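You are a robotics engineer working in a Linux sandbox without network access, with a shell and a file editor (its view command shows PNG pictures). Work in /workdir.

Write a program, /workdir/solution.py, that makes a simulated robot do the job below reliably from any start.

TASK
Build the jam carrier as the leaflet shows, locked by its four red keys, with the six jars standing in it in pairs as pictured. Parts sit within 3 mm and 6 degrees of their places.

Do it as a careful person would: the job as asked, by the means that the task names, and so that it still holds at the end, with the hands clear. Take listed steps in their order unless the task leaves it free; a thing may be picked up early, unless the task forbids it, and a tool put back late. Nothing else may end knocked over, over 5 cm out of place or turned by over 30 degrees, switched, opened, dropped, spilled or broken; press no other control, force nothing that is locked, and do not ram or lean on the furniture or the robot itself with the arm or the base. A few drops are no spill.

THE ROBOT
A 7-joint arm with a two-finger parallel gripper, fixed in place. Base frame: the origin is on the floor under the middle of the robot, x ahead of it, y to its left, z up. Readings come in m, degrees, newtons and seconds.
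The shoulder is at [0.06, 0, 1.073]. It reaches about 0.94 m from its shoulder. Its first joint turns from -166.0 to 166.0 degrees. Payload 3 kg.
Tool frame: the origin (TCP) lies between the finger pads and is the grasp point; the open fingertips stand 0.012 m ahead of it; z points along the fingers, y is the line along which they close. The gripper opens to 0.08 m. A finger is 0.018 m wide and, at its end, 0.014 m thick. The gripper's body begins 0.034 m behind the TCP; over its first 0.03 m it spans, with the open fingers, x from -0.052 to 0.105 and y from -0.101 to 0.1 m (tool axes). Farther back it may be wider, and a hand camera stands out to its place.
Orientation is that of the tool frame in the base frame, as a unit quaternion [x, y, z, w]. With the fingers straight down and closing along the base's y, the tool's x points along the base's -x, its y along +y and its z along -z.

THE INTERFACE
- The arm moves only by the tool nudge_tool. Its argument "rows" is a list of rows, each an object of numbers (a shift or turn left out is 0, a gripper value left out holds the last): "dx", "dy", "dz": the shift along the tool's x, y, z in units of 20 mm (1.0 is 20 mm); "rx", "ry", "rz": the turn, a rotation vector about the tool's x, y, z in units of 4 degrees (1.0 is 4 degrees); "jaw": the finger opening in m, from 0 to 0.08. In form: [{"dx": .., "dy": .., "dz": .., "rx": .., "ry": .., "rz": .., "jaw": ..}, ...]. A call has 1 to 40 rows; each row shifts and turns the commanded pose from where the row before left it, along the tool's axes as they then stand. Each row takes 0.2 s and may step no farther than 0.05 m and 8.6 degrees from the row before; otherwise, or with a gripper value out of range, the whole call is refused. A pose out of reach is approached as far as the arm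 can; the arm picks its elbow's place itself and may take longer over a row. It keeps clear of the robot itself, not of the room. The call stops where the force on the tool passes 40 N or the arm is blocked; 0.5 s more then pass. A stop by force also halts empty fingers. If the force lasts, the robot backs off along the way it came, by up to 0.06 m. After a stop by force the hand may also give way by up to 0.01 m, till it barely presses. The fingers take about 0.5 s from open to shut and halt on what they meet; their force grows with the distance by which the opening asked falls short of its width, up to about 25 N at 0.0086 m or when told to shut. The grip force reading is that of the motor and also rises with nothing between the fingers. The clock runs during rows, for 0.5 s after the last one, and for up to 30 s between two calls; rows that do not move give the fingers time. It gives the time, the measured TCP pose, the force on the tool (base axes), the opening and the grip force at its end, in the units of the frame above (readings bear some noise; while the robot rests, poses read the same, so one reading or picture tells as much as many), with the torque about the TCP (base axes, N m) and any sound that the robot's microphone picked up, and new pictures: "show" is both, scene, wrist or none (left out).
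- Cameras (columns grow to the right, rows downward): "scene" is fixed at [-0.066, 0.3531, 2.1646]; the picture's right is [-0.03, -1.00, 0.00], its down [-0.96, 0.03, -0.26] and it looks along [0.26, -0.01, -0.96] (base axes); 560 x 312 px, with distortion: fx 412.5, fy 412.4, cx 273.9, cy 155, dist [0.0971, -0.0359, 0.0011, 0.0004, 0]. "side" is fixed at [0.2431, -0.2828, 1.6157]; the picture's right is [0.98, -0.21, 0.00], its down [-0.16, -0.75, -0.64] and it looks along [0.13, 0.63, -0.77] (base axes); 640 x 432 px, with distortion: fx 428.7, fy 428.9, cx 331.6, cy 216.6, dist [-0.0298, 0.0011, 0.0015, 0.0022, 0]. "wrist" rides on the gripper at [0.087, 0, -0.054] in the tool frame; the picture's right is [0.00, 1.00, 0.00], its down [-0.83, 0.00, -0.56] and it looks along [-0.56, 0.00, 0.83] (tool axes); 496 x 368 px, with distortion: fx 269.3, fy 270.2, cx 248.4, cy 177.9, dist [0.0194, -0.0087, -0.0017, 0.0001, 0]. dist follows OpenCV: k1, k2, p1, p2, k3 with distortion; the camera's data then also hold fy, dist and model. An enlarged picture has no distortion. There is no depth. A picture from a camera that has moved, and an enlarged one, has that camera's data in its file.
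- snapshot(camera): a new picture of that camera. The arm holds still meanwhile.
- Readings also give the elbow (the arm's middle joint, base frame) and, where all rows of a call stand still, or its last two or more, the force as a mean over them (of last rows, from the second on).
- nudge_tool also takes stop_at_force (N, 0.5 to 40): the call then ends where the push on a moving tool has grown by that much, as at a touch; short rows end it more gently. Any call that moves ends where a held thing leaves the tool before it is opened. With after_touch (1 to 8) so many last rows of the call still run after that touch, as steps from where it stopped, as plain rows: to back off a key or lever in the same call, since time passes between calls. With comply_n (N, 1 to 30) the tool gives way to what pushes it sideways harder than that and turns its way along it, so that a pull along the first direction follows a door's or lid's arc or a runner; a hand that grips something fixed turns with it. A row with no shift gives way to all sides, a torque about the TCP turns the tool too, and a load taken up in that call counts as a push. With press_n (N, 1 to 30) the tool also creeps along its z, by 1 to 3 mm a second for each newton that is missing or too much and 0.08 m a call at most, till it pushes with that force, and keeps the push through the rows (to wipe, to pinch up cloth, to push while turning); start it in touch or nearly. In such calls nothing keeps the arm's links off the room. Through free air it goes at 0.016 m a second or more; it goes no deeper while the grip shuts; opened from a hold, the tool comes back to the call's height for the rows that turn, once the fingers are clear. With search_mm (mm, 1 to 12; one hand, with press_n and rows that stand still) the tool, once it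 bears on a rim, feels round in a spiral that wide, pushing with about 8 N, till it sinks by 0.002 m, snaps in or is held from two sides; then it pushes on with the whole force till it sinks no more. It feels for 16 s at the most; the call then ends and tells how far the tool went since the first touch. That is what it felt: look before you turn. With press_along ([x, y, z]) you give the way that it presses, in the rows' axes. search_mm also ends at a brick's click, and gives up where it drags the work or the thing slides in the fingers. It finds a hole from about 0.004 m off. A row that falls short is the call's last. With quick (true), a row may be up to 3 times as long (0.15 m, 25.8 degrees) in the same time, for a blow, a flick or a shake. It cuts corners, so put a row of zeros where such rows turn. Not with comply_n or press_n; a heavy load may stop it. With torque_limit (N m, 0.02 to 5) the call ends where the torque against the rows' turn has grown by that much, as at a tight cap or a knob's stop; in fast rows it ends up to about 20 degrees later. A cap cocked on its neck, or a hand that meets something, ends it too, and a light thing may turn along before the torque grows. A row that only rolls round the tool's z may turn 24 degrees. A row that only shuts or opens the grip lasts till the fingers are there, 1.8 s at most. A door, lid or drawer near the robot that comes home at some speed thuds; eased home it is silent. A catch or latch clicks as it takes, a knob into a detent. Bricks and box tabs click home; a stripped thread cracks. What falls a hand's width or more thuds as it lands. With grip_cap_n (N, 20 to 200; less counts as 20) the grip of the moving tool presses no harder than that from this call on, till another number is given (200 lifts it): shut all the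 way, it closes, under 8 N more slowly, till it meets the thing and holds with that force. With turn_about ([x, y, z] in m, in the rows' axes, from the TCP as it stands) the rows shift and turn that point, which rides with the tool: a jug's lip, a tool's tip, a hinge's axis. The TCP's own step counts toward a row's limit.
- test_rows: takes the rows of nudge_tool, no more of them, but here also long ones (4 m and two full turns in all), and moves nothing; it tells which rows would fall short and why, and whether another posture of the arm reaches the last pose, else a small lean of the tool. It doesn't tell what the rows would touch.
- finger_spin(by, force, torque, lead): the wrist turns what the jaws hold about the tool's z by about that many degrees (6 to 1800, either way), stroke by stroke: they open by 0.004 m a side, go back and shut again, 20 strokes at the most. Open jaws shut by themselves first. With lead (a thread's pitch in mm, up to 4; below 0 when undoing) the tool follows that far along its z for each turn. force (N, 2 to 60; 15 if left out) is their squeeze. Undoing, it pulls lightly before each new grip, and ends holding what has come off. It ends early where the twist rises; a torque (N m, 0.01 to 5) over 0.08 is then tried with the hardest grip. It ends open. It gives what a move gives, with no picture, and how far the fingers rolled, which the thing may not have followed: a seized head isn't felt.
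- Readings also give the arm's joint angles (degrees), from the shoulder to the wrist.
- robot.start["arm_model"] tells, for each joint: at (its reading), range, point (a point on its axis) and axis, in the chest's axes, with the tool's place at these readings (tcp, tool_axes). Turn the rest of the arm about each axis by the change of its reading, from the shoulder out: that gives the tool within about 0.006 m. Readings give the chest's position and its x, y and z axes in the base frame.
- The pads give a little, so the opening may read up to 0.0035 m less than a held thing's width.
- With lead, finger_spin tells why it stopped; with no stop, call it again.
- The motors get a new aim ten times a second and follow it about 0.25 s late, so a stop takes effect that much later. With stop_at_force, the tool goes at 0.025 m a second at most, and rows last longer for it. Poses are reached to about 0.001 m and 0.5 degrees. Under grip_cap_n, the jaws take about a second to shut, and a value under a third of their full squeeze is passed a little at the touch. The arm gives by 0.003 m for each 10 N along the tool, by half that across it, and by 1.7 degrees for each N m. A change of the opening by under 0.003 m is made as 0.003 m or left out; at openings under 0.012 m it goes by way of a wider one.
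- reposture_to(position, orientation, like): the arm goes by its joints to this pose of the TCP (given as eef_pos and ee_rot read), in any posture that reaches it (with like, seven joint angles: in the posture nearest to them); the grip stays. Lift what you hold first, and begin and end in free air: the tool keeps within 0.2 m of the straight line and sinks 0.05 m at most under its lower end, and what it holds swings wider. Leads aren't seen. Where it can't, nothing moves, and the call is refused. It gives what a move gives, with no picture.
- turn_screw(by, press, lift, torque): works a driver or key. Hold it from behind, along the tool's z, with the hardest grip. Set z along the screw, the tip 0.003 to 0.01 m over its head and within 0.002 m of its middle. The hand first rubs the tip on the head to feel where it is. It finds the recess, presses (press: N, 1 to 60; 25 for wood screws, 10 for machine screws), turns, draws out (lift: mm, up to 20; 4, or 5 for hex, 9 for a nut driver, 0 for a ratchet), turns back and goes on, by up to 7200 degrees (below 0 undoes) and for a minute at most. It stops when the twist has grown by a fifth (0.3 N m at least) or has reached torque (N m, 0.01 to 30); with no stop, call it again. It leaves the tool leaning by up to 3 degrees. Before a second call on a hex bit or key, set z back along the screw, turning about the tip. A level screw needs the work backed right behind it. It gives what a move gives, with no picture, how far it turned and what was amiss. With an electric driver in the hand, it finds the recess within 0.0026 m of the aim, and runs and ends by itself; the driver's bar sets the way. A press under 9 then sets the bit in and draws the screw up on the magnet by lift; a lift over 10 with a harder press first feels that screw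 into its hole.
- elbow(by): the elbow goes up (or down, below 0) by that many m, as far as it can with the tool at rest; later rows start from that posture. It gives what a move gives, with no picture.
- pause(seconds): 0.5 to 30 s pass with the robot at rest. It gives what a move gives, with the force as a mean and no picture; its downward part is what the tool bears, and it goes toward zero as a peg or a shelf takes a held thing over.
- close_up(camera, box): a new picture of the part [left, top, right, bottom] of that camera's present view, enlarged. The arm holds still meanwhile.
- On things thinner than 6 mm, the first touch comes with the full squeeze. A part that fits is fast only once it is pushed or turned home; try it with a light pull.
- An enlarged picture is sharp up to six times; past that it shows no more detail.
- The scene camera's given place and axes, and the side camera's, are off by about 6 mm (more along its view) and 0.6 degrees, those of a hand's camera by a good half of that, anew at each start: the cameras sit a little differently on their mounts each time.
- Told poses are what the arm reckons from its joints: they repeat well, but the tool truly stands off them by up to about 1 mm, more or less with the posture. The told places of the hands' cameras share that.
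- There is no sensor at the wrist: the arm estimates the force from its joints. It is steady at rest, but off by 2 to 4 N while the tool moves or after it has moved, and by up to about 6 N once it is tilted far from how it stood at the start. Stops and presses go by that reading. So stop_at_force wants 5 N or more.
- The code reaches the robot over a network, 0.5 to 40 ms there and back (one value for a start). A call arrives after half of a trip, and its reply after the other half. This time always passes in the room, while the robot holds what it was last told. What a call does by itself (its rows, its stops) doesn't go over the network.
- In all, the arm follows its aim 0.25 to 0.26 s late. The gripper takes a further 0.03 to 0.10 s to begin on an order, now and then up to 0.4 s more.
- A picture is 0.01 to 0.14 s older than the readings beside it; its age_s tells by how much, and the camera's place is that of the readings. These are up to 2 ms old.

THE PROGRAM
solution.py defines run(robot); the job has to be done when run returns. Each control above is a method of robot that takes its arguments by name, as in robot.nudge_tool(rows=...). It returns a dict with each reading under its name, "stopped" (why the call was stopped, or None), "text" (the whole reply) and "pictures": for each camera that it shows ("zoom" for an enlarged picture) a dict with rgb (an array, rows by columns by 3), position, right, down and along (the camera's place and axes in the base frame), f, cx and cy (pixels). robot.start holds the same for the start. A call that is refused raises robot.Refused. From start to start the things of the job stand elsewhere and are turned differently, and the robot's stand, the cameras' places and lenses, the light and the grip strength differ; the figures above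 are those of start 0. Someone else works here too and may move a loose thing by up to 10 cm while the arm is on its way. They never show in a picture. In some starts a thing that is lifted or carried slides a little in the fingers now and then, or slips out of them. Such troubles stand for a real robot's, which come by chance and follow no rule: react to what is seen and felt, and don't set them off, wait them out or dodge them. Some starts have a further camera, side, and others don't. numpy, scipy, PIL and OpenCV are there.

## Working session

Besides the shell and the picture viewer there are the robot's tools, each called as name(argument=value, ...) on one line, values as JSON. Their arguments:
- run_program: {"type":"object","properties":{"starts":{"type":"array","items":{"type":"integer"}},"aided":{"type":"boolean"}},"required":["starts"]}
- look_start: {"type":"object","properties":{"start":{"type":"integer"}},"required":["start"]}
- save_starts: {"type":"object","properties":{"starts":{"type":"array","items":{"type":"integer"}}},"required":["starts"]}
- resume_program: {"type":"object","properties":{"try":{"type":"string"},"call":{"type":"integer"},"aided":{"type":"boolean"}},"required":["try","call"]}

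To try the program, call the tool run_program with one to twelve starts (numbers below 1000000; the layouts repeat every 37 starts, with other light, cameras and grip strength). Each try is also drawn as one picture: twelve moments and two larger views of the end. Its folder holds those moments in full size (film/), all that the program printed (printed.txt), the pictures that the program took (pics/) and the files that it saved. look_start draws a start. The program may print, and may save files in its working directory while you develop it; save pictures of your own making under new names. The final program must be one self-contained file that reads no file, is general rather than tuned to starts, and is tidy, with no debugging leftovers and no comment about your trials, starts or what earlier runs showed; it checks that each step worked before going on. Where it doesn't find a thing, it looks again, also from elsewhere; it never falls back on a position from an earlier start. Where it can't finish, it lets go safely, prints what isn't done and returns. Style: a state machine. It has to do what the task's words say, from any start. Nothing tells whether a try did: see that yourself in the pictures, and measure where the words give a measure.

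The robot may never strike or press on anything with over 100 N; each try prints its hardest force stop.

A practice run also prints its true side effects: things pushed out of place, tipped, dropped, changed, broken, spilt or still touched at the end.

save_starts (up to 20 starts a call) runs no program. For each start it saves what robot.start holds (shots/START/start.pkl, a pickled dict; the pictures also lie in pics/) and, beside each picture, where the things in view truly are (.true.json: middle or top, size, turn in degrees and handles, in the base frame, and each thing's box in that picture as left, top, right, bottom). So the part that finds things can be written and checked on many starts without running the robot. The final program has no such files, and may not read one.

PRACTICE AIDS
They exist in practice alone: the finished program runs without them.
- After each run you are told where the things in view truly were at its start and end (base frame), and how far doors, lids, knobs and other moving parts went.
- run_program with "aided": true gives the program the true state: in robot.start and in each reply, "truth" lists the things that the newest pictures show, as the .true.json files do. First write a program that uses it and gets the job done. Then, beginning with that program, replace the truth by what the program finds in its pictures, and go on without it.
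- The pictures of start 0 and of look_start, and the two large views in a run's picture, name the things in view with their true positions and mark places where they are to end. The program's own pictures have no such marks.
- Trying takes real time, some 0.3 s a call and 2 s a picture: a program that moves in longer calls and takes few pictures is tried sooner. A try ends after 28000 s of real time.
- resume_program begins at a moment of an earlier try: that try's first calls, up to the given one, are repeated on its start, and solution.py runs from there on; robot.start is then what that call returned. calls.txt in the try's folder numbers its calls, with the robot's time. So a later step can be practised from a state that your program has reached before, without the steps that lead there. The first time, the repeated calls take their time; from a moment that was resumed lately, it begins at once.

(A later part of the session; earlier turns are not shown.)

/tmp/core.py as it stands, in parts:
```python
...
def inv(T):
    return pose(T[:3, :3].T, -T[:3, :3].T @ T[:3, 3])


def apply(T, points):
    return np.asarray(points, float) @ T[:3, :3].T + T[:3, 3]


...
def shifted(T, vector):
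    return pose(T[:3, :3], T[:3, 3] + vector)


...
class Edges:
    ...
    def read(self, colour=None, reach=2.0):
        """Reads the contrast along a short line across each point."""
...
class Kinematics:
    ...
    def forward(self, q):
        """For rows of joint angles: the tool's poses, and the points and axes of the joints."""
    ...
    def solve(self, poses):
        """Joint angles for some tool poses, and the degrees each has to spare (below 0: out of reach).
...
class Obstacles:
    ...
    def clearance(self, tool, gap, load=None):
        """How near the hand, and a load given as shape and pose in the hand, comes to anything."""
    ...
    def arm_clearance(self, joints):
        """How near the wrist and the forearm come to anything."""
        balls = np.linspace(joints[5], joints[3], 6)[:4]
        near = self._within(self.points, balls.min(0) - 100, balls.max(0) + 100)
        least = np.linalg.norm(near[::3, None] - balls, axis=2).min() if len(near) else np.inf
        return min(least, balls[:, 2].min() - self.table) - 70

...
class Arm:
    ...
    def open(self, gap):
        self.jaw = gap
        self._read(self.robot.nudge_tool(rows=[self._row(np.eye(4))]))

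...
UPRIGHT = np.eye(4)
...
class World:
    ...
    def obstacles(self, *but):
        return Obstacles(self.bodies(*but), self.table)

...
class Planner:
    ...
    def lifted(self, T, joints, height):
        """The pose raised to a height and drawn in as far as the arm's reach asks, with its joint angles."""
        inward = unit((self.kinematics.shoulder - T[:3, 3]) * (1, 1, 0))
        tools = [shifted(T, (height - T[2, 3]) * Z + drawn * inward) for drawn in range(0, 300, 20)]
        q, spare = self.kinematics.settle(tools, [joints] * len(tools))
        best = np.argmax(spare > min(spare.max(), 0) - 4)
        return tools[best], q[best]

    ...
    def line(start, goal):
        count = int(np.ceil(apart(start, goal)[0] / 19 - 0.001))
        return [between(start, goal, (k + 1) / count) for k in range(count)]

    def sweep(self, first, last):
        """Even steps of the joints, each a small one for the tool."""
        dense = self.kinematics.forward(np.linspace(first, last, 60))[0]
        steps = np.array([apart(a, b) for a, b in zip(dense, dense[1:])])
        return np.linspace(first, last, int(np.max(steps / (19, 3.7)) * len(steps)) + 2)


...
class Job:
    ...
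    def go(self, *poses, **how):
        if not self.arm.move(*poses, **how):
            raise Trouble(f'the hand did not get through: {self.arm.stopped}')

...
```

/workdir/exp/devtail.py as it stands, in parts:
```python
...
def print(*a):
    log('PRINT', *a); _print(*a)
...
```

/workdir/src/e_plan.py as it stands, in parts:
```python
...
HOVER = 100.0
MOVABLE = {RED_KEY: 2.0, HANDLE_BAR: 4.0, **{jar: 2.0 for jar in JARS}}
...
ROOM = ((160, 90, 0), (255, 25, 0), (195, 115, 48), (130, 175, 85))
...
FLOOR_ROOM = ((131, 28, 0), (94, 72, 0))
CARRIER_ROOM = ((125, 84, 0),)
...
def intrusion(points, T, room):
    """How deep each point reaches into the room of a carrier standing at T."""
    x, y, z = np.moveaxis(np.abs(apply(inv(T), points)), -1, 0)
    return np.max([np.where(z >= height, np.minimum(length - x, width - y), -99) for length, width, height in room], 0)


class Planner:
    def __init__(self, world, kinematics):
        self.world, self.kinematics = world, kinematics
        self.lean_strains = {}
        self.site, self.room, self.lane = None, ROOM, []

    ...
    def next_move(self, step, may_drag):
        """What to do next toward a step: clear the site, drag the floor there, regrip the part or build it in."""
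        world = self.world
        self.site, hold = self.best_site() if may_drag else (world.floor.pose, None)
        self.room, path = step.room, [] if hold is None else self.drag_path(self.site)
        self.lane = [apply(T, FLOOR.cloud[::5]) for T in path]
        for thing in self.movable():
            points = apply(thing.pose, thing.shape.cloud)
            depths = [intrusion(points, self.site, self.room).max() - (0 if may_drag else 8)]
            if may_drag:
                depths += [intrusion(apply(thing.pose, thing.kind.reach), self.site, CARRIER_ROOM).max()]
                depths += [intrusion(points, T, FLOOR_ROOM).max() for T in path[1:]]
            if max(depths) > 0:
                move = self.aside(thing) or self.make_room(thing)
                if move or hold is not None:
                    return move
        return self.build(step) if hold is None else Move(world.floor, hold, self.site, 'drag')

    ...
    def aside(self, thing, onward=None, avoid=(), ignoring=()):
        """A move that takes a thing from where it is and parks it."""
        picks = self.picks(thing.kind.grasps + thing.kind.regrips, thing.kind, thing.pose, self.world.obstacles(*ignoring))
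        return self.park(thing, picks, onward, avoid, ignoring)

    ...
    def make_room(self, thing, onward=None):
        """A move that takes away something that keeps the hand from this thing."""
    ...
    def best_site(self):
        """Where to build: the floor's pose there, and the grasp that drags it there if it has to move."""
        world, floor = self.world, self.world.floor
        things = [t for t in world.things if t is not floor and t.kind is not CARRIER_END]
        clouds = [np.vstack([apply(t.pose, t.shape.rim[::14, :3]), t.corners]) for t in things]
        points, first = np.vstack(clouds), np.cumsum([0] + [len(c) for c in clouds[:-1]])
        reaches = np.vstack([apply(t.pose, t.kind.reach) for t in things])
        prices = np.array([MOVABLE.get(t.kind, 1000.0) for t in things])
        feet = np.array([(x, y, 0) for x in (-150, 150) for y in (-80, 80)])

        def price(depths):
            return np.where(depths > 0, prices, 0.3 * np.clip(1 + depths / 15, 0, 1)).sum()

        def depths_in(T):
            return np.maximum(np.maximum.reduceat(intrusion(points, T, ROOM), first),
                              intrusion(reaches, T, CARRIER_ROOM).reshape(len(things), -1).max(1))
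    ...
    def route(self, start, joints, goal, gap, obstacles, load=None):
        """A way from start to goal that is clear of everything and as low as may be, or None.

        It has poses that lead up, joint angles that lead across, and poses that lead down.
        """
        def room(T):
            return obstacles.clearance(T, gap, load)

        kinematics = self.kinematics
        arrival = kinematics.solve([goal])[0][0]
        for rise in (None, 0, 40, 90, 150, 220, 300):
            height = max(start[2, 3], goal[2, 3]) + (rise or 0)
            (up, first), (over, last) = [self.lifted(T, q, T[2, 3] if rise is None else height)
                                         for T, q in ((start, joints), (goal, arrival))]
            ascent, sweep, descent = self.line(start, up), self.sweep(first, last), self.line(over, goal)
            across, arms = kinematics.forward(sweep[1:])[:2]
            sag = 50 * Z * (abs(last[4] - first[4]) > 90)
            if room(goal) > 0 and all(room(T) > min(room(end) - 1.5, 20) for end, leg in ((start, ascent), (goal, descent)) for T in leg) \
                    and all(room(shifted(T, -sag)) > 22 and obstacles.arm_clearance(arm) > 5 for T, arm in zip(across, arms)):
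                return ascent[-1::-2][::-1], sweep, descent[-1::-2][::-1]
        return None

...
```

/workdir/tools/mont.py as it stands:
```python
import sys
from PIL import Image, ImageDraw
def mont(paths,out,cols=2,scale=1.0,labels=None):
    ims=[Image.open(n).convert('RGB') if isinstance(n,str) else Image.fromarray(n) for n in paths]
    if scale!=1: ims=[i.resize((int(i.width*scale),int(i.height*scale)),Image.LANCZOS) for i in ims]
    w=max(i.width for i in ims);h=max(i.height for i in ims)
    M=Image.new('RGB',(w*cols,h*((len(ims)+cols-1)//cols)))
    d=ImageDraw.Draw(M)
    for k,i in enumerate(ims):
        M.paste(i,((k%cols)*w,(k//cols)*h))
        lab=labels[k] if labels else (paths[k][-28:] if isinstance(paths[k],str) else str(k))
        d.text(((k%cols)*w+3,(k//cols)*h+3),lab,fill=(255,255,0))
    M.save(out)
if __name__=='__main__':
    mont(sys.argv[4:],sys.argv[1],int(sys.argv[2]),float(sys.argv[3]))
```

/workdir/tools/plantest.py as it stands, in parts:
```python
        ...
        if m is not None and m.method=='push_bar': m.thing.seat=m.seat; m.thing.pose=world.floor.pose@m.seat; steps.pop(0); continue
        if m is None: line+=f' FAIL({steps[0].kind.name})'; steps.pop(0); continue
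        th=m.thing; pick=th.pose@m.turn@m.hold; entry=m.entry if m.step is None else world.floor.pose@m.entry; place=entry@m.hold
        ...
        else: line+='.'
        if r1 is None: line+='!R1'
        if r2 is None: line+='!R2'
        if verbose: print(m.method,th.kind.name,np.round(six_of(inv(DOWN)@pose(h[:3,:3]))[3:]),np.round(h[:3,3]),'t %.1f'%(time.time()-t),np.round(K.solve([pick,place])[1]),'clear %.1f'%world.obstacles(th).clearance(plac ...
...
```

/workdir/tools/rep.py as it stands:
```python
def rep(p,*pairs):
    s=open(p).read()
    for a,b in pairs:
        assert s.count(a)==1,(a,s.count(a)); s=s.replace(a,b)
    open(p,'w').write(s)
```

```bash
cd /workdir && cat src/b_vision.py
```

```text
# ---------------------------------------------------------------- pictures

# Ranges of hue (degrees) and saturation in the plane of log(red / green) and log(blue / green), the table being grey.
HUES = dict(wood=[(-81, -47, 0.2, 0.9)], brown=[(-52, -22, 0.17, 0.7)], green=[(-168, -124, 0.22, 9)],
            red=[(-14, 10, 0.45, 9)], purple=[(30, 74, 0.22, 9)], yellow=[(-98, -73, 0.36, 9), (-80, -50, 0.8, 9)])


def ramp(value, width):
    return np.clip(0.5 + value / width, 0, 1)


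class Picture:
    """A picture without distortion, with the camera's pose and the hand's parts that are in front."""

    def __init__(self, data, tool, mount, in_front=(), grey=(0, 0)):
        rgb = np.ascontiguousarray(data['rgb'])
        self.f = np.array([data['f'], data.get('fy', data['f'])], float)
        self.c = np.array([data['cx'], data['cy']], float)
        self.size = np.array(rgb.shape[1::-1])
        if np.any(data.get('dist', 0)):
            K = np.array([[self.f[0], 0, self.c[0]], [0, self.f[1], self.c[1]], [0, 0, 1]])
            maps = cv2.initUndistortRectifyMap(K, np.array(data['dist'], float), None, K, rgb.shape[1::-1], cv2.CV_32F)
            rgb = cv2.remap(rgb, *maps, cv2.INTER_CUBIC, borderMode=cv2.BORDER_REPLICATE)
        self.rgb = cv2.GaussianBlur(rgb.astype(np.float32), (0, 0), 0.6)
        self.tool, self.camera = tool, tool @ mount
        self.in_front, self.grey = list(in_front), grey
        self.maps = {}

    def project(self, points):
        v = (points - self.camera[:3, 3]) @ self.camera[:3, :3]
        return v[..., :2] / np.maximum(v[..., 2:], 1.0) * self.f + self.c

    def shows(self, pixels, border=2):
        return ((pixels > border) & (pixels < self.size - 1 - border)).all(-1)

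    def ray(self, pixels):
        return unit(np.concatenate([(pixels - self.c) / self.f, np.ones(np.shape(pixels)[:-1] + (1,))], -1)
                    @ self.camera[:3, :3].T)

    def chroma(self):
        light = np.log(cv2.GaussianBlur(self.rgb, (0, 0), 0.6).clip(0) + 6)
        return light[..., [0, 2]] - light[..., [1]] - np.float32(self.grey)

    def colour(self, name):
        """How much each pixel is of that colour, from 0 to 1."""
        if name not in self.maps:
            chroma = self.chroma()
            hue, saturation = heading(chroma.transpose(2, 0, 1)), np.linalg.norm(chroma, axis=2)
            light = self.rgb.max(2)
            if name == 'paper':
                share = ramp(0.2 - saturation, 0.08) * ramp(light / np.median(light[saturation < 0.1]) - 1.17, 0.12)
            else:
                share = np.max([ramp(np.minimum(hue - low, high - hue), 6)
                                * ramp(np.minimum(saturation - least, most - saturation), 0.1)
                                for low, high, least, most in HUES[name]], 0)
            self.maps[name] = share.astype(np.float32)
        return self.maps[name]

    def coloured(self, shape, T, colour, others):
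        """For each point of a shape that should be in plain view, how much it is of that colour."""
        points, eye = apply(T, shape.skin), self.camera[:3, 3]
        points = points[(((shape.normals @ T[:3, :3].T) * unit(eye - points)).sum(1) > 0.3) & self.shows(self.project(points), 6)]
        points = points[~hidden_by(others + self.in_front, points, eye)]
        return sample(self.colour(colour), self.project(points)) if len(points) else np.empty(0)

    def silhouette(self, bodies, grow=0):
        mask = np.zeros(self.size[::-1], np.uint8)
        for shape, T in bodies:
            for prism in shape.prisms:
                low, high = (self.project(apply(T, prism.lift(prism.a, h))) for h in (prism.low, prism.high))
                ahead = prism.following
                faces = [low[prism.outer], high[prism.outer]] + list(np.stack([low, low[ahead], high[ahead], high], 1))
                for face in faces:
                    cv2.fillPoly(mask, [np.clip(face * 8, -8e4, 8e4).astype(np.int32)], 1, shift=3)
        return cv2.dilate(mask, np.ones((2 * grow + 1,) * 2, np.uint8)) > 0

    def edge_distance(self, colour):
        """For each of eight directions, how many pixels it is to the nearest such edge beside that colour."""
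        if ('edges', colour) not in self.maps:
            light = np.log(cv2.GaussianBlur(self.rgb, (0, 0), 0.8).clip(0) + 25) * 1000
            gu, gv = cv2.Sobel(light, -1, 1, 0), cv2.Sobel(light, -1, 0, 1)
            best = np.hypot(gu, gv).argmax(2)[..., None]
            gu, gv = (np.take_along_axis(g, best, 2)[..., 0] for g in (gu, gv))
            edge = cv2.Canny(gu.astype(np.int16), gv.astype(np.int16), 130, 260, L2gradient=True) > 0
            if colour is not None:
                edge &= cv2.dilate(self.colour(colour), np.ones((5, 5))) > 0.4
            turn = np.degrees(np.arctan2(gv, gu))
            self.maps['edges', colour] = np.stack([
                cv2.distanceTransform((~(edge & (np.abs(wrap(turn - 22.5 * k, 180)) < 26))).astype(np.uint8),
                                      cv2.DIST_L2, 3) for k in range(8)]).clip(0, 255).round().astype(np.uint8)
        return self.maps['edges', colour]


def sample(image, pixels):
    flat = pixels.reshape(-1, 2).astype(np.float32)
    padded = np.resize(flat, (-(-len(flat) // 1000), 1000, 2))
    values = cv2.remap(image, padded, None, cv2.INTER_LINEAR, borderMode=cv2.BORDER_REPLICATE)
    return values.reshape((-1,) + image.shape[2:])[:len(flat)].reshape(pixels.shape[:-1] + image.shape[2:])


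class Edges:
    """The points on a shape's edges that a picture should show."""

    def __init__(self, picture, shape, T, others=(), spacing=4.0):
        self.picture = picture
        eye = apply(inv(T), picture.camera[:3, 3])
        rim = shape.rim
        view = unit(eye - rim[:, :3])
        first, second = (view * rim[:, 6:9]).sum(1), (view * rim[:, 9:12]).sum(1)
        outline = (first > 0) != (second > 0)
        keep = outline | ((first > 0) & (second > 0) & (rim[:, 12] == 0))
        keep &= picture.shows(picture.project(apply(T, rim[:, :3])), 4)
        rim, outline = rim[keep], outline[keep]
        points = apply(T, rim[:, :3])
        step = picture.project(apply(T, rim[:, :3] + rim[:, 3:6] * shape.pitch)) - picture.project(points)
        run = np.floor(np.cumsum(np.minimum(np.linalg.norm(step, axis=1), spacing)) / spacing)
        keep = np.diff(run, prepend=-1) > 0
        keep[keep] = ~shape.hides(rim[keep, :3] + 0.2 * (rim[keep, 6:9] + rim[keep, 9:12]), eye)
        rim, outline, points, step = rim[keep], outline[keep], points[keep], step[keep]
        pixels = picture.project(points)
        normal = unit(step[:, ::-1] * (1, -1))
        outward = picture.project(apply(T, rim[:, :3] + rim[:, 6:9] + rim[:, 9:12])) - pixels
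        normal *= np.where((normal * outward).sum(1) < 0, -1, 1)[:, None]
        depth = np.linalg.norm(points - picture.camera[:3, 3], axis=1)
        keep = np.ones(len(points), bool)
        for side in (-2.5, 2.5):
            beside = picture.camera[:3, 3] + picture.ray(pixels + side * normal) * (depth - 1.5)[:, None]
            keep &= ~hidden_by(list(others) + picture.in_front, beside, picture.camera[:3, 3])
        self.local, self.outline = rim[keep, :3], outline[keep]
        self.pixels, self.normal, self.scale = pixels[keep], normal[keep], picture.f[0] / depth[keep]
        self.count = int(keep.sum())

    def read(self, colour=None, reach=2.0):
        """Reads the contrast along a short line across each point."""
        half = int(np.clip(reach * np.median(self.scale), 4, 30))
        self.offsets = np.arange(-half - 1, half + 1.1, 0.5)
        line = self.pixels[:, None] + self.normal[:, None] * self.offsets[:, None]
        along = self.normal[:, None, ::-1] * (1, -1)
        profile = sum(sample(self.picture.rgb, line + k * along) for k in (-1.2, 0, 1.2)) / 3
        self.change = change = np.linalg.norm(profile[:, 4:] - profile[:, :-4], axis=2)
        contrast = change / (np.linalg.norm(profile[:, 4:] + profile[:, :-4], axis=2) / 2 + 40)
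        self.offsets, line = self.offsets[2:-2], line[:, 2:-2]
        self.strength = contrast ** 2 / (contrast ** 2 + 0.06 ** 2) * self.picture.shows(line)
        if colour is not None:
            own = self.picture.colour(colour)
            self.strength *= 0.25 + 0.75 * np.maximum(sample(own, line - 1.5 * self.normal[:, None]),
                                                      sample(own, line - 3.0 * self.normal[:, None]))
        self.strength[:, [0, -1]] = 0
        self.strength[:, 1:-1] *= (change[:, 1:-1] >= change[:, :-2]) & (change[:, 1:-1] > change[:, 2:])
        return self

    def predicted(self, T):
        return ((self.picture.project(apply(T, self.local)) - self.pixels) * self.normal).sum(1)

    def match(self, predicted, spread):
        """The offset of the likeliest edge near each predicted offset, and how much it counts."""
        miss = (self.offsets - predicted[:, None]) / (spread * np.hypot(self.scale, 1.5))[:, None]
        merit = self.strength * np.exp(-0.5 * miss ** 2)
        rows, best = np.arange(self.count), np.clip(merit.argmax(1), 1, len(self.offsets) - 2)
        a, b, c = (self.change[rows, best + k] for k in (-1, 0, 1))
        return self.offsets[best] + 0.25 * np.clip((a - c) / np.minimum(a - 2 * b + c, -1e-6), -1, 1), merit[rows, best]

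    def nearness(self, poses, colour, blur):
        """For each pose, how well the points lie on like edges of the picture."""
        pixels = self.picture.project(self.local @ poses[:, :3, :3].transpose(0, 2, 1) + poses[:, None, :3, 3])
        u, v = np.clip(pixels + 0.5, 0, self.picture.size - 1).astype(int).transpose(2, 0, 1)
        direction = np.round(heading(self.normal.T) / 22.5).astype(int) % 8
        distance = self.picture.edge_distance(colour)[direction, v, u] / np.hypot(blur * self.scale, 0.9)
        return (np.exp(-0.5 * distance ** 2) * np.where(self.outline, 1.0, 0.5)).sum(1)


def slopes(predict, size=6):
    base = predict(np.zeros(size))
    return base, np.stack([(predict(0.01 * e) - base) / 0.01 for e in np.eye(size)], 1)


class Fit:
    """A shape's pose from its edges in some pictures.

    The first guess is trusted to within `slack`: three shifts and three turns in the axes of `frame`.
    `support` tells what share of the outline was found, `doubt` how uncertain the pose still is.
    """

    def __init__(self, shape, guess, pictures, slack, frame=None, others=(), colour=None):
        self.shape, self.pictures, self.others, self.colour = shape, pictures, others, colour
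        self.frame = guess @ shift(*shape.middle) if frame is None else frame
        self.within = inv(self.frame) @ guess
        self.slack = np.array(slack, float)
        self.six = np.zeros(6)
        self.support, self.seen, self.doubt = 0.0, 0, self.slack
        self._scan()
        for spreads in ((1.0, 0.8, 0.6), (0.6, 0.45, 0.45)):
            edges = [e.read(colour) for e in self._edges(4.0)]
            for spread in spreads if edges else ():
                self._refine(edges, spread)

    @property
    def pose(self):
        return self._at(self.six)

    def _at(self, six):
        return self.frame @ motion(six) @ self.within

    def _edges(self, spacing):
        edges = [Edges(p, self.shape, self.pose, self.others, spacing) for p in self.pictures]
        return [e for e in edges if e.count > 3]

    def _scan(self):
        """Tries many poses within the slack, in ever smaller clouds round the best."""
        random = np.random.default_rng(0)
        lever = np.r_[1, 1, 1, np.full(3, np.radians(self.shape.radius))]
        width = np.max(self.slack * lever)
        leaders = np.zeros((1, 6))
        while width > 0.6:
            edges = self._edges(4.0)
            total = sum(e.count for e in edges)
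            if not edges:
                return
            if total > 240:
                edges = self._edges(total / 50)
            count = 2000 if len(leaders) == 1 else 900
            cloud = random.normal(size=(count, 6)) * np.minimum(self.slack, width / lever)
            trials = np.vstack([leaders, np.resize(leaders, (count, 6)) + cloud])
            width /= 3
            poses = self._at(trials)
            score = sum(e.nearness(poses, self.colour, width) for e in edges) / sum(e.count for e in edges)
            score -= 0.004 * ((trials / self.slack) ** 2).sum(1)
            leaders = []
            while len(leaders) < 20 and score.max() > -np.inf:
                leaders.append(trials[score.argmax()])
                score[np.linalg.norm((trials - leaders[-1]) * lever, axis=1) < 1.5 * width] = -np.inf
            self.six = leaders[0]

    def _refine(self, edges, spread):
        H, g = np.diag(self.slack ** -2.0), -self.six / self.slack ** 2
        merits = []
        for e in edges:
            predicted, J = slopes(lambda d: e.predicted(self._at(self.six + d)))
            found, merit = e.match(predicted, spread)
            weight = merit / (0.8 ** 2 + (0.5 * e.scale) ** 2)
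            H, g = H + J.T @ (J * weight[:, None]), g + J.T @ (weight * (found - predicted))
            merits.append(merit[e.outline])
        self.six = self.six + np.linalg.solve(H, g)
        merits = np.concatenate(merits)
        self.support, self.seen = merits.sum() / max(len(merits), 1), len(merits)
        self.doubt = np.sqrt(np.diag(np.linalg.inv(H)))


class Search:
    """Looks for a shape of some colour anywhere on a round patch of the table.

    `known` lists the things found so far as shape, pose and colour: what they cover tells nothing.
    """

    def __init__(self, pictures, colour, known, middle, radius):
        self.pictures, self.colour, self.middle, self.radius = pictures, colour, np.asarray(middle, float), radius
        self.known = [(shape, T) for shape, T, _ in known]
        self.random = np.random.default_rng(0)
        self.evidence = []
        for p in pictures:
            own = p.colour(colour)
            blind = p.silhouette(p.in_front + [(s, T) for s, T, c in known if c in (colour, 'paper')], 2)
            blind |= p.silhouette(self.known) & (own < 0.5)
            blind[[0, -1]] = blind[:, [0, -1]] = True
            self.evidence.append((2 * own - 1) * ~blind)

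    def _seeds(self, heights):
        """For each height over the table, a place where the colour shows if it is that high; none if it shows nowhere."""
        rays = [(p.camera[:3, 3], p.ray(np.argwhere(evidence > 0.3)[:, ::-1])) for p, evidence in zip(self.pictures, self.evidence)]
        rays = np.vstack([np.c_[np.broadcast_to(eye, ways.shape), ways][ways[:, 2] < -0.05] for eye, ways in rays])

        def at(rows, height):
            return rows[:, :3] + rows[:, 3:] * ((self.middle[2] + height - rows[:, 2]) / rows[:, 5])[:, None]

        rays = rays[np.linalg.norm(at(rays, heights.mean()) - self.middle, axis=1) < self.radius]
        return at(self.random.choice(rays, len(heights)), heights) if len(rays) else []

    def _overlap(self, points, normals, trials):
        """For each trial pose: the area in the colour less the area outside it."""
        turns, places = trials[:, :3, :3].transpose(0, 2, 1).astype(np.float32), trials[:, :3, 3].astype(np.float32)
        points, normals = points.astype(np.float32) @ turns + places[:, None], normals.astype(np.float32) @ turns
        score = np.zeros(len(trials))
        for p, evidence in zip(self.pictures, self.evidence):
            facing = (normals @ unit(p.camera[:3, 3] - places)[..., None])[..., 0].clip(0)
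            score += (sample(evidence, p.project(points)) * facing).sum(1)
        possible = (np.linalg.norm((places - self.middle)[:, :2], axis=1) < self.radius) & (points[..., 2].min(1) > self.middle[2] - 3)
        return np.where(possible, score, -np.inf)

    def guesses(self, shape, rest, period, most, tumbled):
        """The likeliest poses of the shape resting so on the table or, if tumbled, tilted from that and lying on anything."""
        random, count = self.random, 4000 if tumbled else 1500
        chosen = random.permutation(len(shape.skin))[:150]
        points, normals = shape.skin[chosen] - shape.middle, shape.normals[chosen]
        seeds = self._seeds(apply(rest, shape.middle)[2] + tumbled * random.exponential(30, count))
        if not len(seeds):
            return []
        trials = motion(np.c_[seeds, np.zeros((count, 2)), random.uniform(0, period, count)])
        trials = trials @ motion(tumbled * random.normal(size=(count, 6)) * (0, 0, 0, 20, 20, 0)) @ pose(rest[:3, :3])
        for share in (0.3, 0.2, 0.15, 0.1, 0.08, 0.05, 0.04, 0.02) if tumbled else (0.3, 0.15, 0.08, 0.04, 0.02):
            width, angle = share * shape.radius, np.degrees(share)
            leaders = self._distinct(trials, self._overlap(points, normals, trials), 0.8 * width, shape.radius, 6 * most + 6)
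            if not len(leaders):
                return []
            steps = motion(random.normal(size=(count // 3, 6)) * random.uniform(0.2, 1, (count // 3, 1))
                           * (width, width, tumbled * width, 2 * tumbled * angle, 2 * tumbled * angle, angle))
            trials = np.resize(leaders, steps.shape)
            trials[:, :3, :3], trials[:, :3, 3] = steps[:, :3, :3] @ trials[:, :3, :3], trials[:, :3, 3] + steps[:, :3, 3]
            trials = np.vstack([leaders, trials])
        leaders = self._distinct(trials, self._overlap(points, normals, trials), 0.3 * shape.radius, shape.radius, most)
        return [T @ shift(*-shape.middle) for T in leaders]

    @staticmethod
    def _distinct(trials, score, gap, lever, most):
        score, best = score.copy(), []
        while len(best) < most and score.max() > -np.inf:
            best.append(trials[score.argmax()])
            score[np.linalg.norm((trials - best[-1]) * np.r_[np.full(3, 0.7 * lever), 1], axis=(1, 2)) < gap] = -np.inf
        return np.array(best)

    def fill(self, shape, T):
        """How well the colour fills the shape's picture and ends at its outline."""
        inside, outside = [], []
        for p, evidence in zip(self.pictures, self.evidence):
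            mask = p.silhouette([(shape, T)]).astype(np.uint8)
            inside.append(evidence[cv2.erode(mask, np.ones((3, 3))) > 0])
            outside.append(evidence[cv2.dilate(mask, np.ones((9, 9))) > cv2.dilate(mask, np.ones((3, 3)))])
        inside, outside = np.concatenate(inside), np.concatenate(outside)
        return (inside > 0).sum() / ((inside != 0).sum() + 20) - (outside > 0).sum() / ((outside != 0).sum() + 20)

    def best(self, shape, rests, period, most, tumbled=False):
        """Fits of the likeliest poses; each has a `merit` from 0 to 1."""
        loose = 2 + 0.04 * shape.radius
        turn = min(np.degrees(loose / shape.radius), 8)
        slack = (loose, loose, loose, 8, 8, turn) if tumbled else (loose, loose, 0.5, 0.2, 0.2, turn)
        fits = []
        for guess in [g for rest in rests for g in self.guesses(shape, rest, period, most, tumbled)]:
            fit = Fit(shape, guess, self.pictures, slack, shift(*apply(guess, shape.middle)), self.known, self.colour)
            fit.merit = (fit.support + self.fill(shape, fit.pose)) / 2
            fits.append(fit)
        return fits
```

```bash
cd /workdir && cat tools/rep.py tools/build.py && python - <<'E'
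import sys; sys.path.insert(0,'tools')
from rep import rep
rep('src/e_plan.py',("""        kinematics = self.kinematics
        arrival = kinematics.solve([goal])[0][0]
        for rise in (None, 0, 40, 90, 150, 220, 300):""","""        kinematics = self.kinematics
        arrival = kinematics.solve([goal])[0][0]
        for rise in (None, 0, 40, 90, 150, 220, 300) if obstacles.clearance(goal, gap) > 0 else ():"""),
("if room(goal) > 0 and all(","if all("))
E
python tools/build.py && OMP_NUM_THREADS=1 python tools/plantest.py "[4,8,1]"
```

```text
def rep(p,*pairs):
    s=open(p).read()
    for a,b in pairs:
        assert s.count(a)==1,(a,s.count(a)); s=s.replace(a,b)
    open(p,'w').write(s)
"""build.py [final] [stop=N] [resume=runs/NNN_startS/state_XXXX.pkl]"""
import sys,glob,base64,zlib
a=dict(x.split('=') if '=' in x else (x,1) for x in sys.argv[1:])
src=''.join(open(f).read() for f in sorted(glob.glob('/workdir/src/*.py')))
if 'final' not in a:
    res=base64.b64encode(zlib.compress(open(a['resume'],'rb').read())).decode() if 'resume' in a else ''
    src+=f"\n\nRESUME={res!r}\nSTOP_LEFT={a.get('stop')}\nSTATES='survey choose locate grip lift pin_bar carry drag set_down slide_on drop_key hang_side set_divider cross_divider stand_jar thread_bar push_bar release verify press slot_in put_away recover search inspect give_up'.split()\n"+open('/workdir/exp/devtail.py').read()
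    if 'extra' in a: src+=open(a['extra']).read()
open('/workdir/solution.py','w').write(src); compile(src,'s','exec')
4:  [set_down damson jar 0] [set_down quince jar 0] FAIL(end) FAIL(end) FAIL(key) FAIL(key) FAIL(side) FAIL(side) FAIL(long divider) FAIL(short divider) FAIL(short divider) FAIL(quince jar) FAIL(quince jar) FAIL(damson jar) FAIL(damson jar) FAIL(tomato jar) FAIL(tomato jar) FAIL(bar) FAIL(bar) FAIL(key) FAIL(key) t 225
8:  [set_down bar 18] [drag floor 0].......!R2... quince jar@8 damson jar@8 damson jar@8 tomato jar@8 tomato jar@22... t 26
1:  [set_down damson jar 0] [set_down quince jar 0] [drag floor 0].. [set_down key 20]. [set_down key 0]....... quince jar@8 damson jar@8 [set_down damson jar 45] damson jar@8 tomato jar@8 tomato jar@8 bar@18 key@42. t 35
```

View /workdir/pics/m.png

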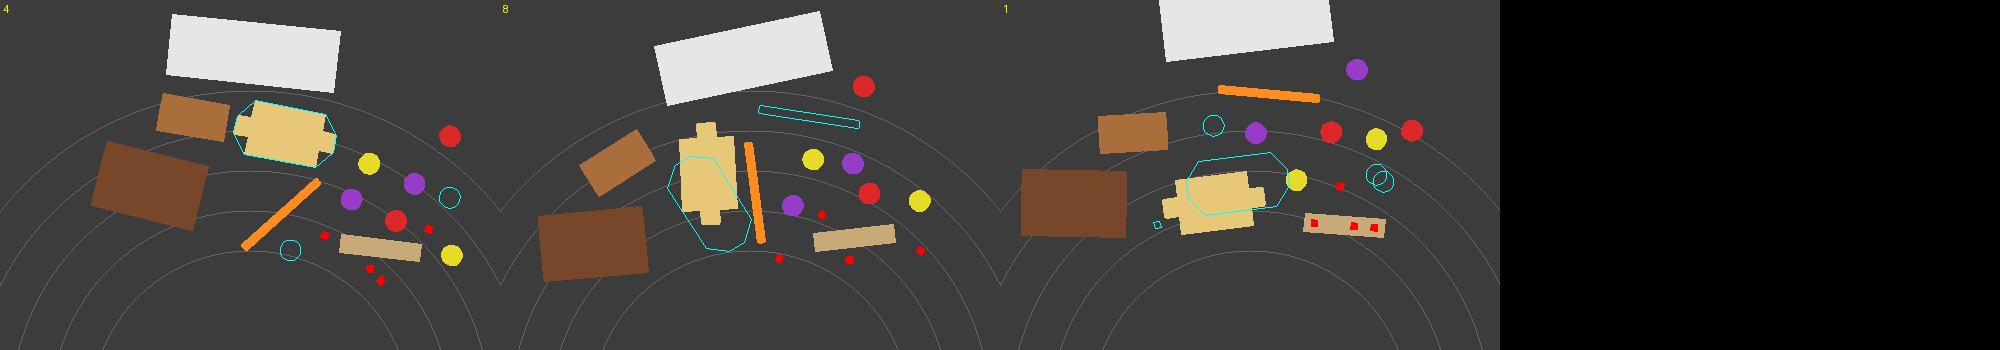

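```bash
cd /workdir && cat tools/dev.py | head -120
```

```text
import glob,pickle,sys,os,time
import numpy as np
_src=''.join(open(f).read() for f in sorted(glob.glob('/workdir/src/*.py')))
open('/tmp/core.py','w').write(_src)
sys.path.insert(0,'/tmp'); sys.path.insert(0,'/workdir/tools')
from core import *
import core
from mont import mont
np.set_printoptions(precision=2,suppress=True,linewidth=200)
STARTS=[1,2,3,4,5,6,8,11,13,16,17,19]
def load(p): return pickle.load(open(p,'rb'))
def campose(d):
    return pose(Rotation.from_matrix(np.c_[d['right'],d['down'],d['along']]).as_matrix(),np.array(d['position'])*1000)
def toolpose(d): return pose(d['R'],np.array(d['eef'])*1000)
def overlay(pic,bodies,scale=2,others=(),col=(0,255,255)):
    im=cv2.resize(np.clip(pic.rgb,0,255).astype(np.uint8),None,fx=scale,fy=scale,interpolation=cv2.INTER_CUBIC)
    for shape,T in bodies:
        e=Edges(pic,shape,T,[o for o in others if o[1] is not T],spacing=3.0)
        for p,o in zip(e.pixels,e.outline):
            cv2.circle(im,tuple(((p+0.5)*scale*16-8).astype(int)),10,col if o else (255,0,255),-1,cv2.LINE_AA,4)
    return im
def truthpose(t,z0):
    return shift(t['centre'][0]*1000,t['centre'][1]*1000,z0)@spin(Z,t['yaw'])
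_a=np.radians(34.22); NOM=pose(np.array([[0,1,0],[-np.cos(_a),0,-np.sin(_a)],[-np.sin(_a),0,np.cos(_a)]]).T,(86.7,0,-53.8))
def mounts(): return load('/workdir/exp/mounts.pkl')
def pic7(s,n):
    d=load(f'/workdir/runs/007_start{s}/{n}.pkl'); return Picture(d,toolpose(d),mounts()[s],fingers(toolpose(d),80),GREY[s])
def truth7(s,name,z0=740):
    return [truthpose(t,z0) for t in load(f'/workdir/runs/007_start{s}/truth.pkl') if t['name']==name]
def rectify(p,T,ur,vr,s=4,grid=10):
    u=np.arange(ur[0]*s,ur[1]*s)/s; v=np.arange(vr[1]*s,vr[0]*s,-1)/s
    P=apply(T,np.stack(np.broadcast_arrays(u[None,:],v[:,None],0.),-1))
    px=p.project(P); im=np.clip(sample(p.rgb,px)*p.shows(px,0)[...,None],0,255).astype(np.uint8).copy()
    if grid:
        for a in np.arange(np.ceil(ur[0]/grid)*grid,ur[1],grid):
            for b in np.arange(np.ceil(vr[0]/grid)*grid,vr[1],grid):
                cv2.circle(im,(int((a-ur[0])*s),int((vr[1]-b)*s)),2 if a%(5*grid)==0 and b%(5*grid)==0 else 0,(255,0,0) if a==0 or b==0 else (0,255,255),-1)
    return im
GREY={1:(-.05,.08),2:(.02,-.04),3:(.03,-.01),4:(0,.06),5:(-.01,.03),6:(-.02,.04),8:(-.06,.06),11:(-.02,0),13:(.01,-.04),16:(-.03,.03),17:(-.02,.03),19:(.05,-.02)}
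def world7(s):
    """world from the offline recognition of runs/007"""
    w=load('/workdir/exp/W.pkl')[s]; world=World(740)
    for n,k in (('floor',CARRIER_FLOOR),('srack',RACK_OF_SIDES),('ends',RACK_OF_ENDS),('purple',JARS[0]),('yellow',JARS[1]),('red',JARS[2]),('block',KEY_BLOCK),('bar',HANDLE_BAR),('leaf',STANDING_LEAFLET),('key',RED_KEY)):
        for T in w.get(n,[]): world.add(k,T)
    world.outline=ConvexHull(np.vstack([t.corners[:,:2] for t in world.things])).equations
    return world
COL={'floor':(230,200,120),'rack of the sides':(120,70,40),'rack of the ends':(170,110,60),'tomato jar':(220,40,40),'quince jar':(230,220,40),'damson jar':(150,60,200),'key block':(200,170,120),'bar':(255,140,30),'leaflet':(230,230,230),'key':(255,0,0)}
def plot(world,extra=()):
    a=heading(world.of(STANDING_LEAFLET)[0].pose[:3,3]-(60,0,0)); V=spin(Z,90-a)@shift(-60,0,0)
    im=np.full((350,500,3),60,np.uint8); k=0.4
    def px(P): P=apply(V,P); return np.c_[250+P[:,0]*k,350-(P[:,1]-150)*k].astype(np.int32)
    for r in (400,500,600,700,800): cv2.circle(im,(250,410),int(r*k),(100,100,100))
    for t in world.things:
        if t.kind.name in COL: cv2.fillPoly(im,[cv2.convexHull(px(t.corners)) if t.kind.name!='floor' else px(apply(t.pose,np.c_[FLOOR_OUTLINE,np.zeros(16)]))],COL[t.kind.name])
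    for shape,T in extra: cv2.polylines(im,[cv2.convexHull(px(apply(T,shape.corners)))],True,(0,255,255))
    return im
```

```bash
cd /workdir && python - <<'E'
import sys; sys.path.insert(0,'tools')
from rep import rep
rep('src/e_plan.py',("""            depths = [intrusion(points, self.site, self.room).max() - (0 if may_drag else 8)]
            if may_drag:
                depths += [intrusion(apply(thing.pose, thing.kind.reach), self.site, CARRIER_ROOM).max()]
                depths += [intrusion(points, T, FLOOR_ROOM).max() for T in path[1:]]
            if max(depths) > 0:
                move = self.aside(thing) or self.make_room(thing)
                if move or hold is not None:
                    return move
""","""            in_lane = any(intrusion(points, T, FLOOR_ROOM).max() > 0 for T in path[1:])
            hemmed = may_drag and intrusion(apply(thing.pose, thing.kind.reach), self.site, CARRIER_ROOM).max() > 0
            if in_lane or hemmed or intrusion(points, self.site, self.room).max() > (0 if may_drag else 8):
                move = self.aside(thing) or self.make_room(thing)
                if move is None and in_lane:
                    self.room = FLOOR_ROOM
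                    move = self.aside(thing)
                if move is None and in_lane and thing not in self.stuck:
                    self.stuck.append(thing)
                    return self.next_move(step, may_drag)
                if move or in_lane:
                    return move
"""),
("self.site, self.room, self.lane = None, ROOM, []","self.site, self.room, self.lane, self.stuck = None, ROOM, [], []"),
("prices = np.array([MOVABLE.get(t.kind, 1000.0) for t in things])","prices = np.array([MOVABLE.get(t.kind, 1000.0) + 100 * (t in self.stuck) for t in things])"))
s=open('tools/plantest.py').read()
s=s.replace("if r2 is None: line+='!R2'","if r2 is None: line+='!R2(%.1f)'%world.obstacles(th).clearance(shifted(entry@(m.step.askew if m.step else UPRIGHT)@m.hold,HOVER*Z),m.width)")
s=s.replace("line+=f' FAIL({steps[0].kind.name})'; steps.pop(0); continue","line+=f' FAIL({steps[0].kind.name})'; break")
open('tools/plantest.py','w').write(s)
E
python tools/build.py && OMP_NUM_THREADS=1 python tools/plantest.py "[4,8]"
```

```text
4:  [set_down damson jar 0] [set_down quince jar 0] [set_down bar 18] [drag floor 0]... [set_down key 0]....... quince jar@8 damson jar@8 damson jar@8 tomato jar@8 tomato jar@15 bar@18. FAIL(key) t 49
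8:  [set_down bar 18] [drag floor 0].......!R2(30.0)... quince jar@8 damson jar@8 damson jar@8 tomato jar@8 tomato jar@22... t 27
```

```bash
cd /workdir && cat > /tmp/dbg.py <<'E'
import sys; sys.argv=['x','[8]']
src=open('/workdir/tools/plantest.py').read()
src=src.replace("        if r1 is None","""        if r2 is None:
            st=shifted(pick,HOVER*Z); go=shifted(entry@m.step.askew@m.hold,HOVER*Z); ob=world.obstacles(th); ld=(th.shape,inv(m.hold))
            j=K.solve([st])[0][0]; a=K.solve([go])[0][0]; print(j,a, st[:3,3],go[:3,3])
            for rise in (0,40,90,150,220,300):
                h=max(st[2,3],go[2,3])+rise
                (up,f),(ov,l)=P.lifted(st,j,h),P.lifted(go,a,h)
                sw=P.sweep(f,l); ac,ar=K.forward(sw[1:])[:2]
                print(rise,f,l,'asc',ob.clearance(st,m.width,ld),min([ob.clearance(T,m.width,ld) for T in P.line(st,up)]+[99]),'desc',ob.clearance(go,m.width,ld),[round(ob.clearance(T,m.width,ld)) for T in P.line(ov,go)],'ac',min(ob.clearance(T,m.width,ld) for T in ac),min(ob.arm_clearance(x) for x in ar))
        if r1 is None""")
exec(src)
E
OMP_NUM_THREADS=1 python /tmp/dbg.py; OMP_NUM_THREADS=1 python tools/plantest.py "[4]" v
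```

```text
[ 85.05  19.32  -0.   123.12   0.37  37.48 -49.18] [  -8.24   17.08   55.    135.4   -23.57   36.98 -200.5 ] [108.94 568.22 883.13] [398.11 376.17 893.  ]
0 [ 85.05  18.21  -0.   123.02   0.36  38.69 -49.17] [  -8.24   17.08   55.    135.4   -23.57   36.98 -200.5 ] asc 30.0 30.0 desc 3.1611305840842308 [] ac -1.9848231223253094 277.5678329838049
40 [ 85.05  14.     0.   122.18   0.33  43.74 -49.13] [  -7.14    8.19   55.    135.22  -10.34   40.53 -209.77] asc 30.0 30.0 desc 3.1611305840842308 [3, 3, 3] ac 2.5378649030099143 326.13416761053645
90 [ 85.04   9.5    0.   120.12   0.29  50.29 -49.09] [ -6.17 -28.76  55.   150.05  30.21  51.56 120.05] asc 30.0 30.0 desc 3.1611305840842308 [30, 27, 15, 4, -2, -2, -2, 3] ac 30.0 379.97389078604374
150 [ 85.03   5.31   0.   116.19   0.27  58.41 -49.05] [-10.33 -27.6   55.   138.95  25.87  60.41 122.63] asc 30.0 30.0 desc 3.1611305840842308 [30, 30, 30, 30, 26, 9, -2, -2, 3] ac 30.0 439.973890811867
220 [ 85.02   2.23  -0.   109.55   0.24  68.14 -49.  ] [-15.06 -29.84  55.   128.48  25.45  71.56 122.21] asc 30.0 30.0 desc 3.1611305840842308 [30, 30, 30, 30, 30, 30, 30, 30, 14, -1, 0, 3] ac 30.0 509.9738908096331
300 [ 85.01   1.25  -0.    99.05   0.23  79.62 -48.96] [-23.46 -36.46  55.   117.63  29.21  85.93 117.97] asc 30.0 30.0 desc 3.1611305840842308 [30, 30, 30, 30, 30, 30, 30, 30, 30, 30, 30, 30, 15, 0, 1, 3] ac 30.0 563.2161174348364
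8:  [set_down bar 18] [drag floor 0].......!R2(30.0)... quince jar@8 damson jar@8 damson jar@8 tomato jar@8 tomato jar@22... t 29
set_down damson jar [0. 0. 0.] [ 0.  0. 72.] t 13.4 [55. 21.] clear 30.0
set_down quince jar [0. 0. 0.] [ 0.  0. 72.] t 4.8 [56. 48.] clear 30.0
set_down bar [  0. -18.   0.] [-21.   0.  17.] t 12.1 [51. 16.] clear 2.5
drag floor [0. 0. 0.] [-111.    0.   20.] t 2.3 [48. 59.] clear 8.0
slide_on end [0. 0. 0.] [  0.   0. 152.] t 0.4 [19. 19.] clear 30.0
slide_on end [0. 0. 0.] [  0.   0. 152.] t 0.2 [34. 65.] clear 30.0
drop_key key [  0. -38.   0.] [-10.   0.  38.] t 0.5 [21. 56.] clear 4.1
set_down key [  0.   0. -90.] [ 0.  0. 41.] t 1.0 [59. 24.] clear 29.0
drop_key key [  0. -38.   0.] [-10.   0.  38.] t 0.5 [44. 12.] clear 4.1
hang_side side [0. 0. 0.] [-33.   0.  38.] t 0.6 [61. 46.] clear 10.7
hang_side side [0. 0. 0.] [-33.   0.  38.] t 0.5 [59. 24.] clear 10.7
set_divider long divider [0. 0. 0.] [24.  0. 35.] t 0.3 [62. 28.] clear 3.4
cross_divider short divider [ 0. 38.  0.] [41.  0. 39.] t 0.5 [58. 15.] clear 4.5
cross_divider short divider [ 0. 38.  0.] [41.  0. 39.] t 0.3 [35. 17.] clear 4.5
stand_jar quince jar [0. 0. 0.] [ 0.  0. 72.] t 2.9 [32. 65.] clear 14.0
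stand_jar quince jar [0. 8. 0.] [ 0.  0. 72.] t 1.9 [42. 57.] clear 8.5
stand_jar damson jar [0. 8. 0.] [ 0.  0. 72.] t 2.3 [23. 64.] clear 7.2
stand_jar damson jar [0. 8. 0.] [ 0.  0. 72.] t 1.8 [26. 50.] clear 4.7
stand_jar tomato jar [0. 8. 0.] [ 0.  0. 72.] t 1.9 [63. 41.] clear 7.2
stand_jar tomato jar [ 0. 15.  0.] [ 0.  0. 73.] t 1.3 [12. 18.] clear 3.9
thread_bar bar [  0. -18.   0.] [-21.   0.  17.] t 0.3 [16. 65.] clear 30.0
pin_bar key [0. 0. 0.] [-5.  0. 34.] t 0.4 [29. 61.] clear 4.5
4:  [set_down damson jar 0] [set_down quince jar 0] [set_down bar 18] [drag floor 0] end@0 end@0 key@38 [set_down key 0] key@38 side@0 side@0 long divider@0 short divider@38 short divider@38 quince jar@0 quince jar@8 damson jar@8 damson jar@8 tomato jar@8 tomato jar@15 bar@18 key@0 FAIL(key) t 50
```

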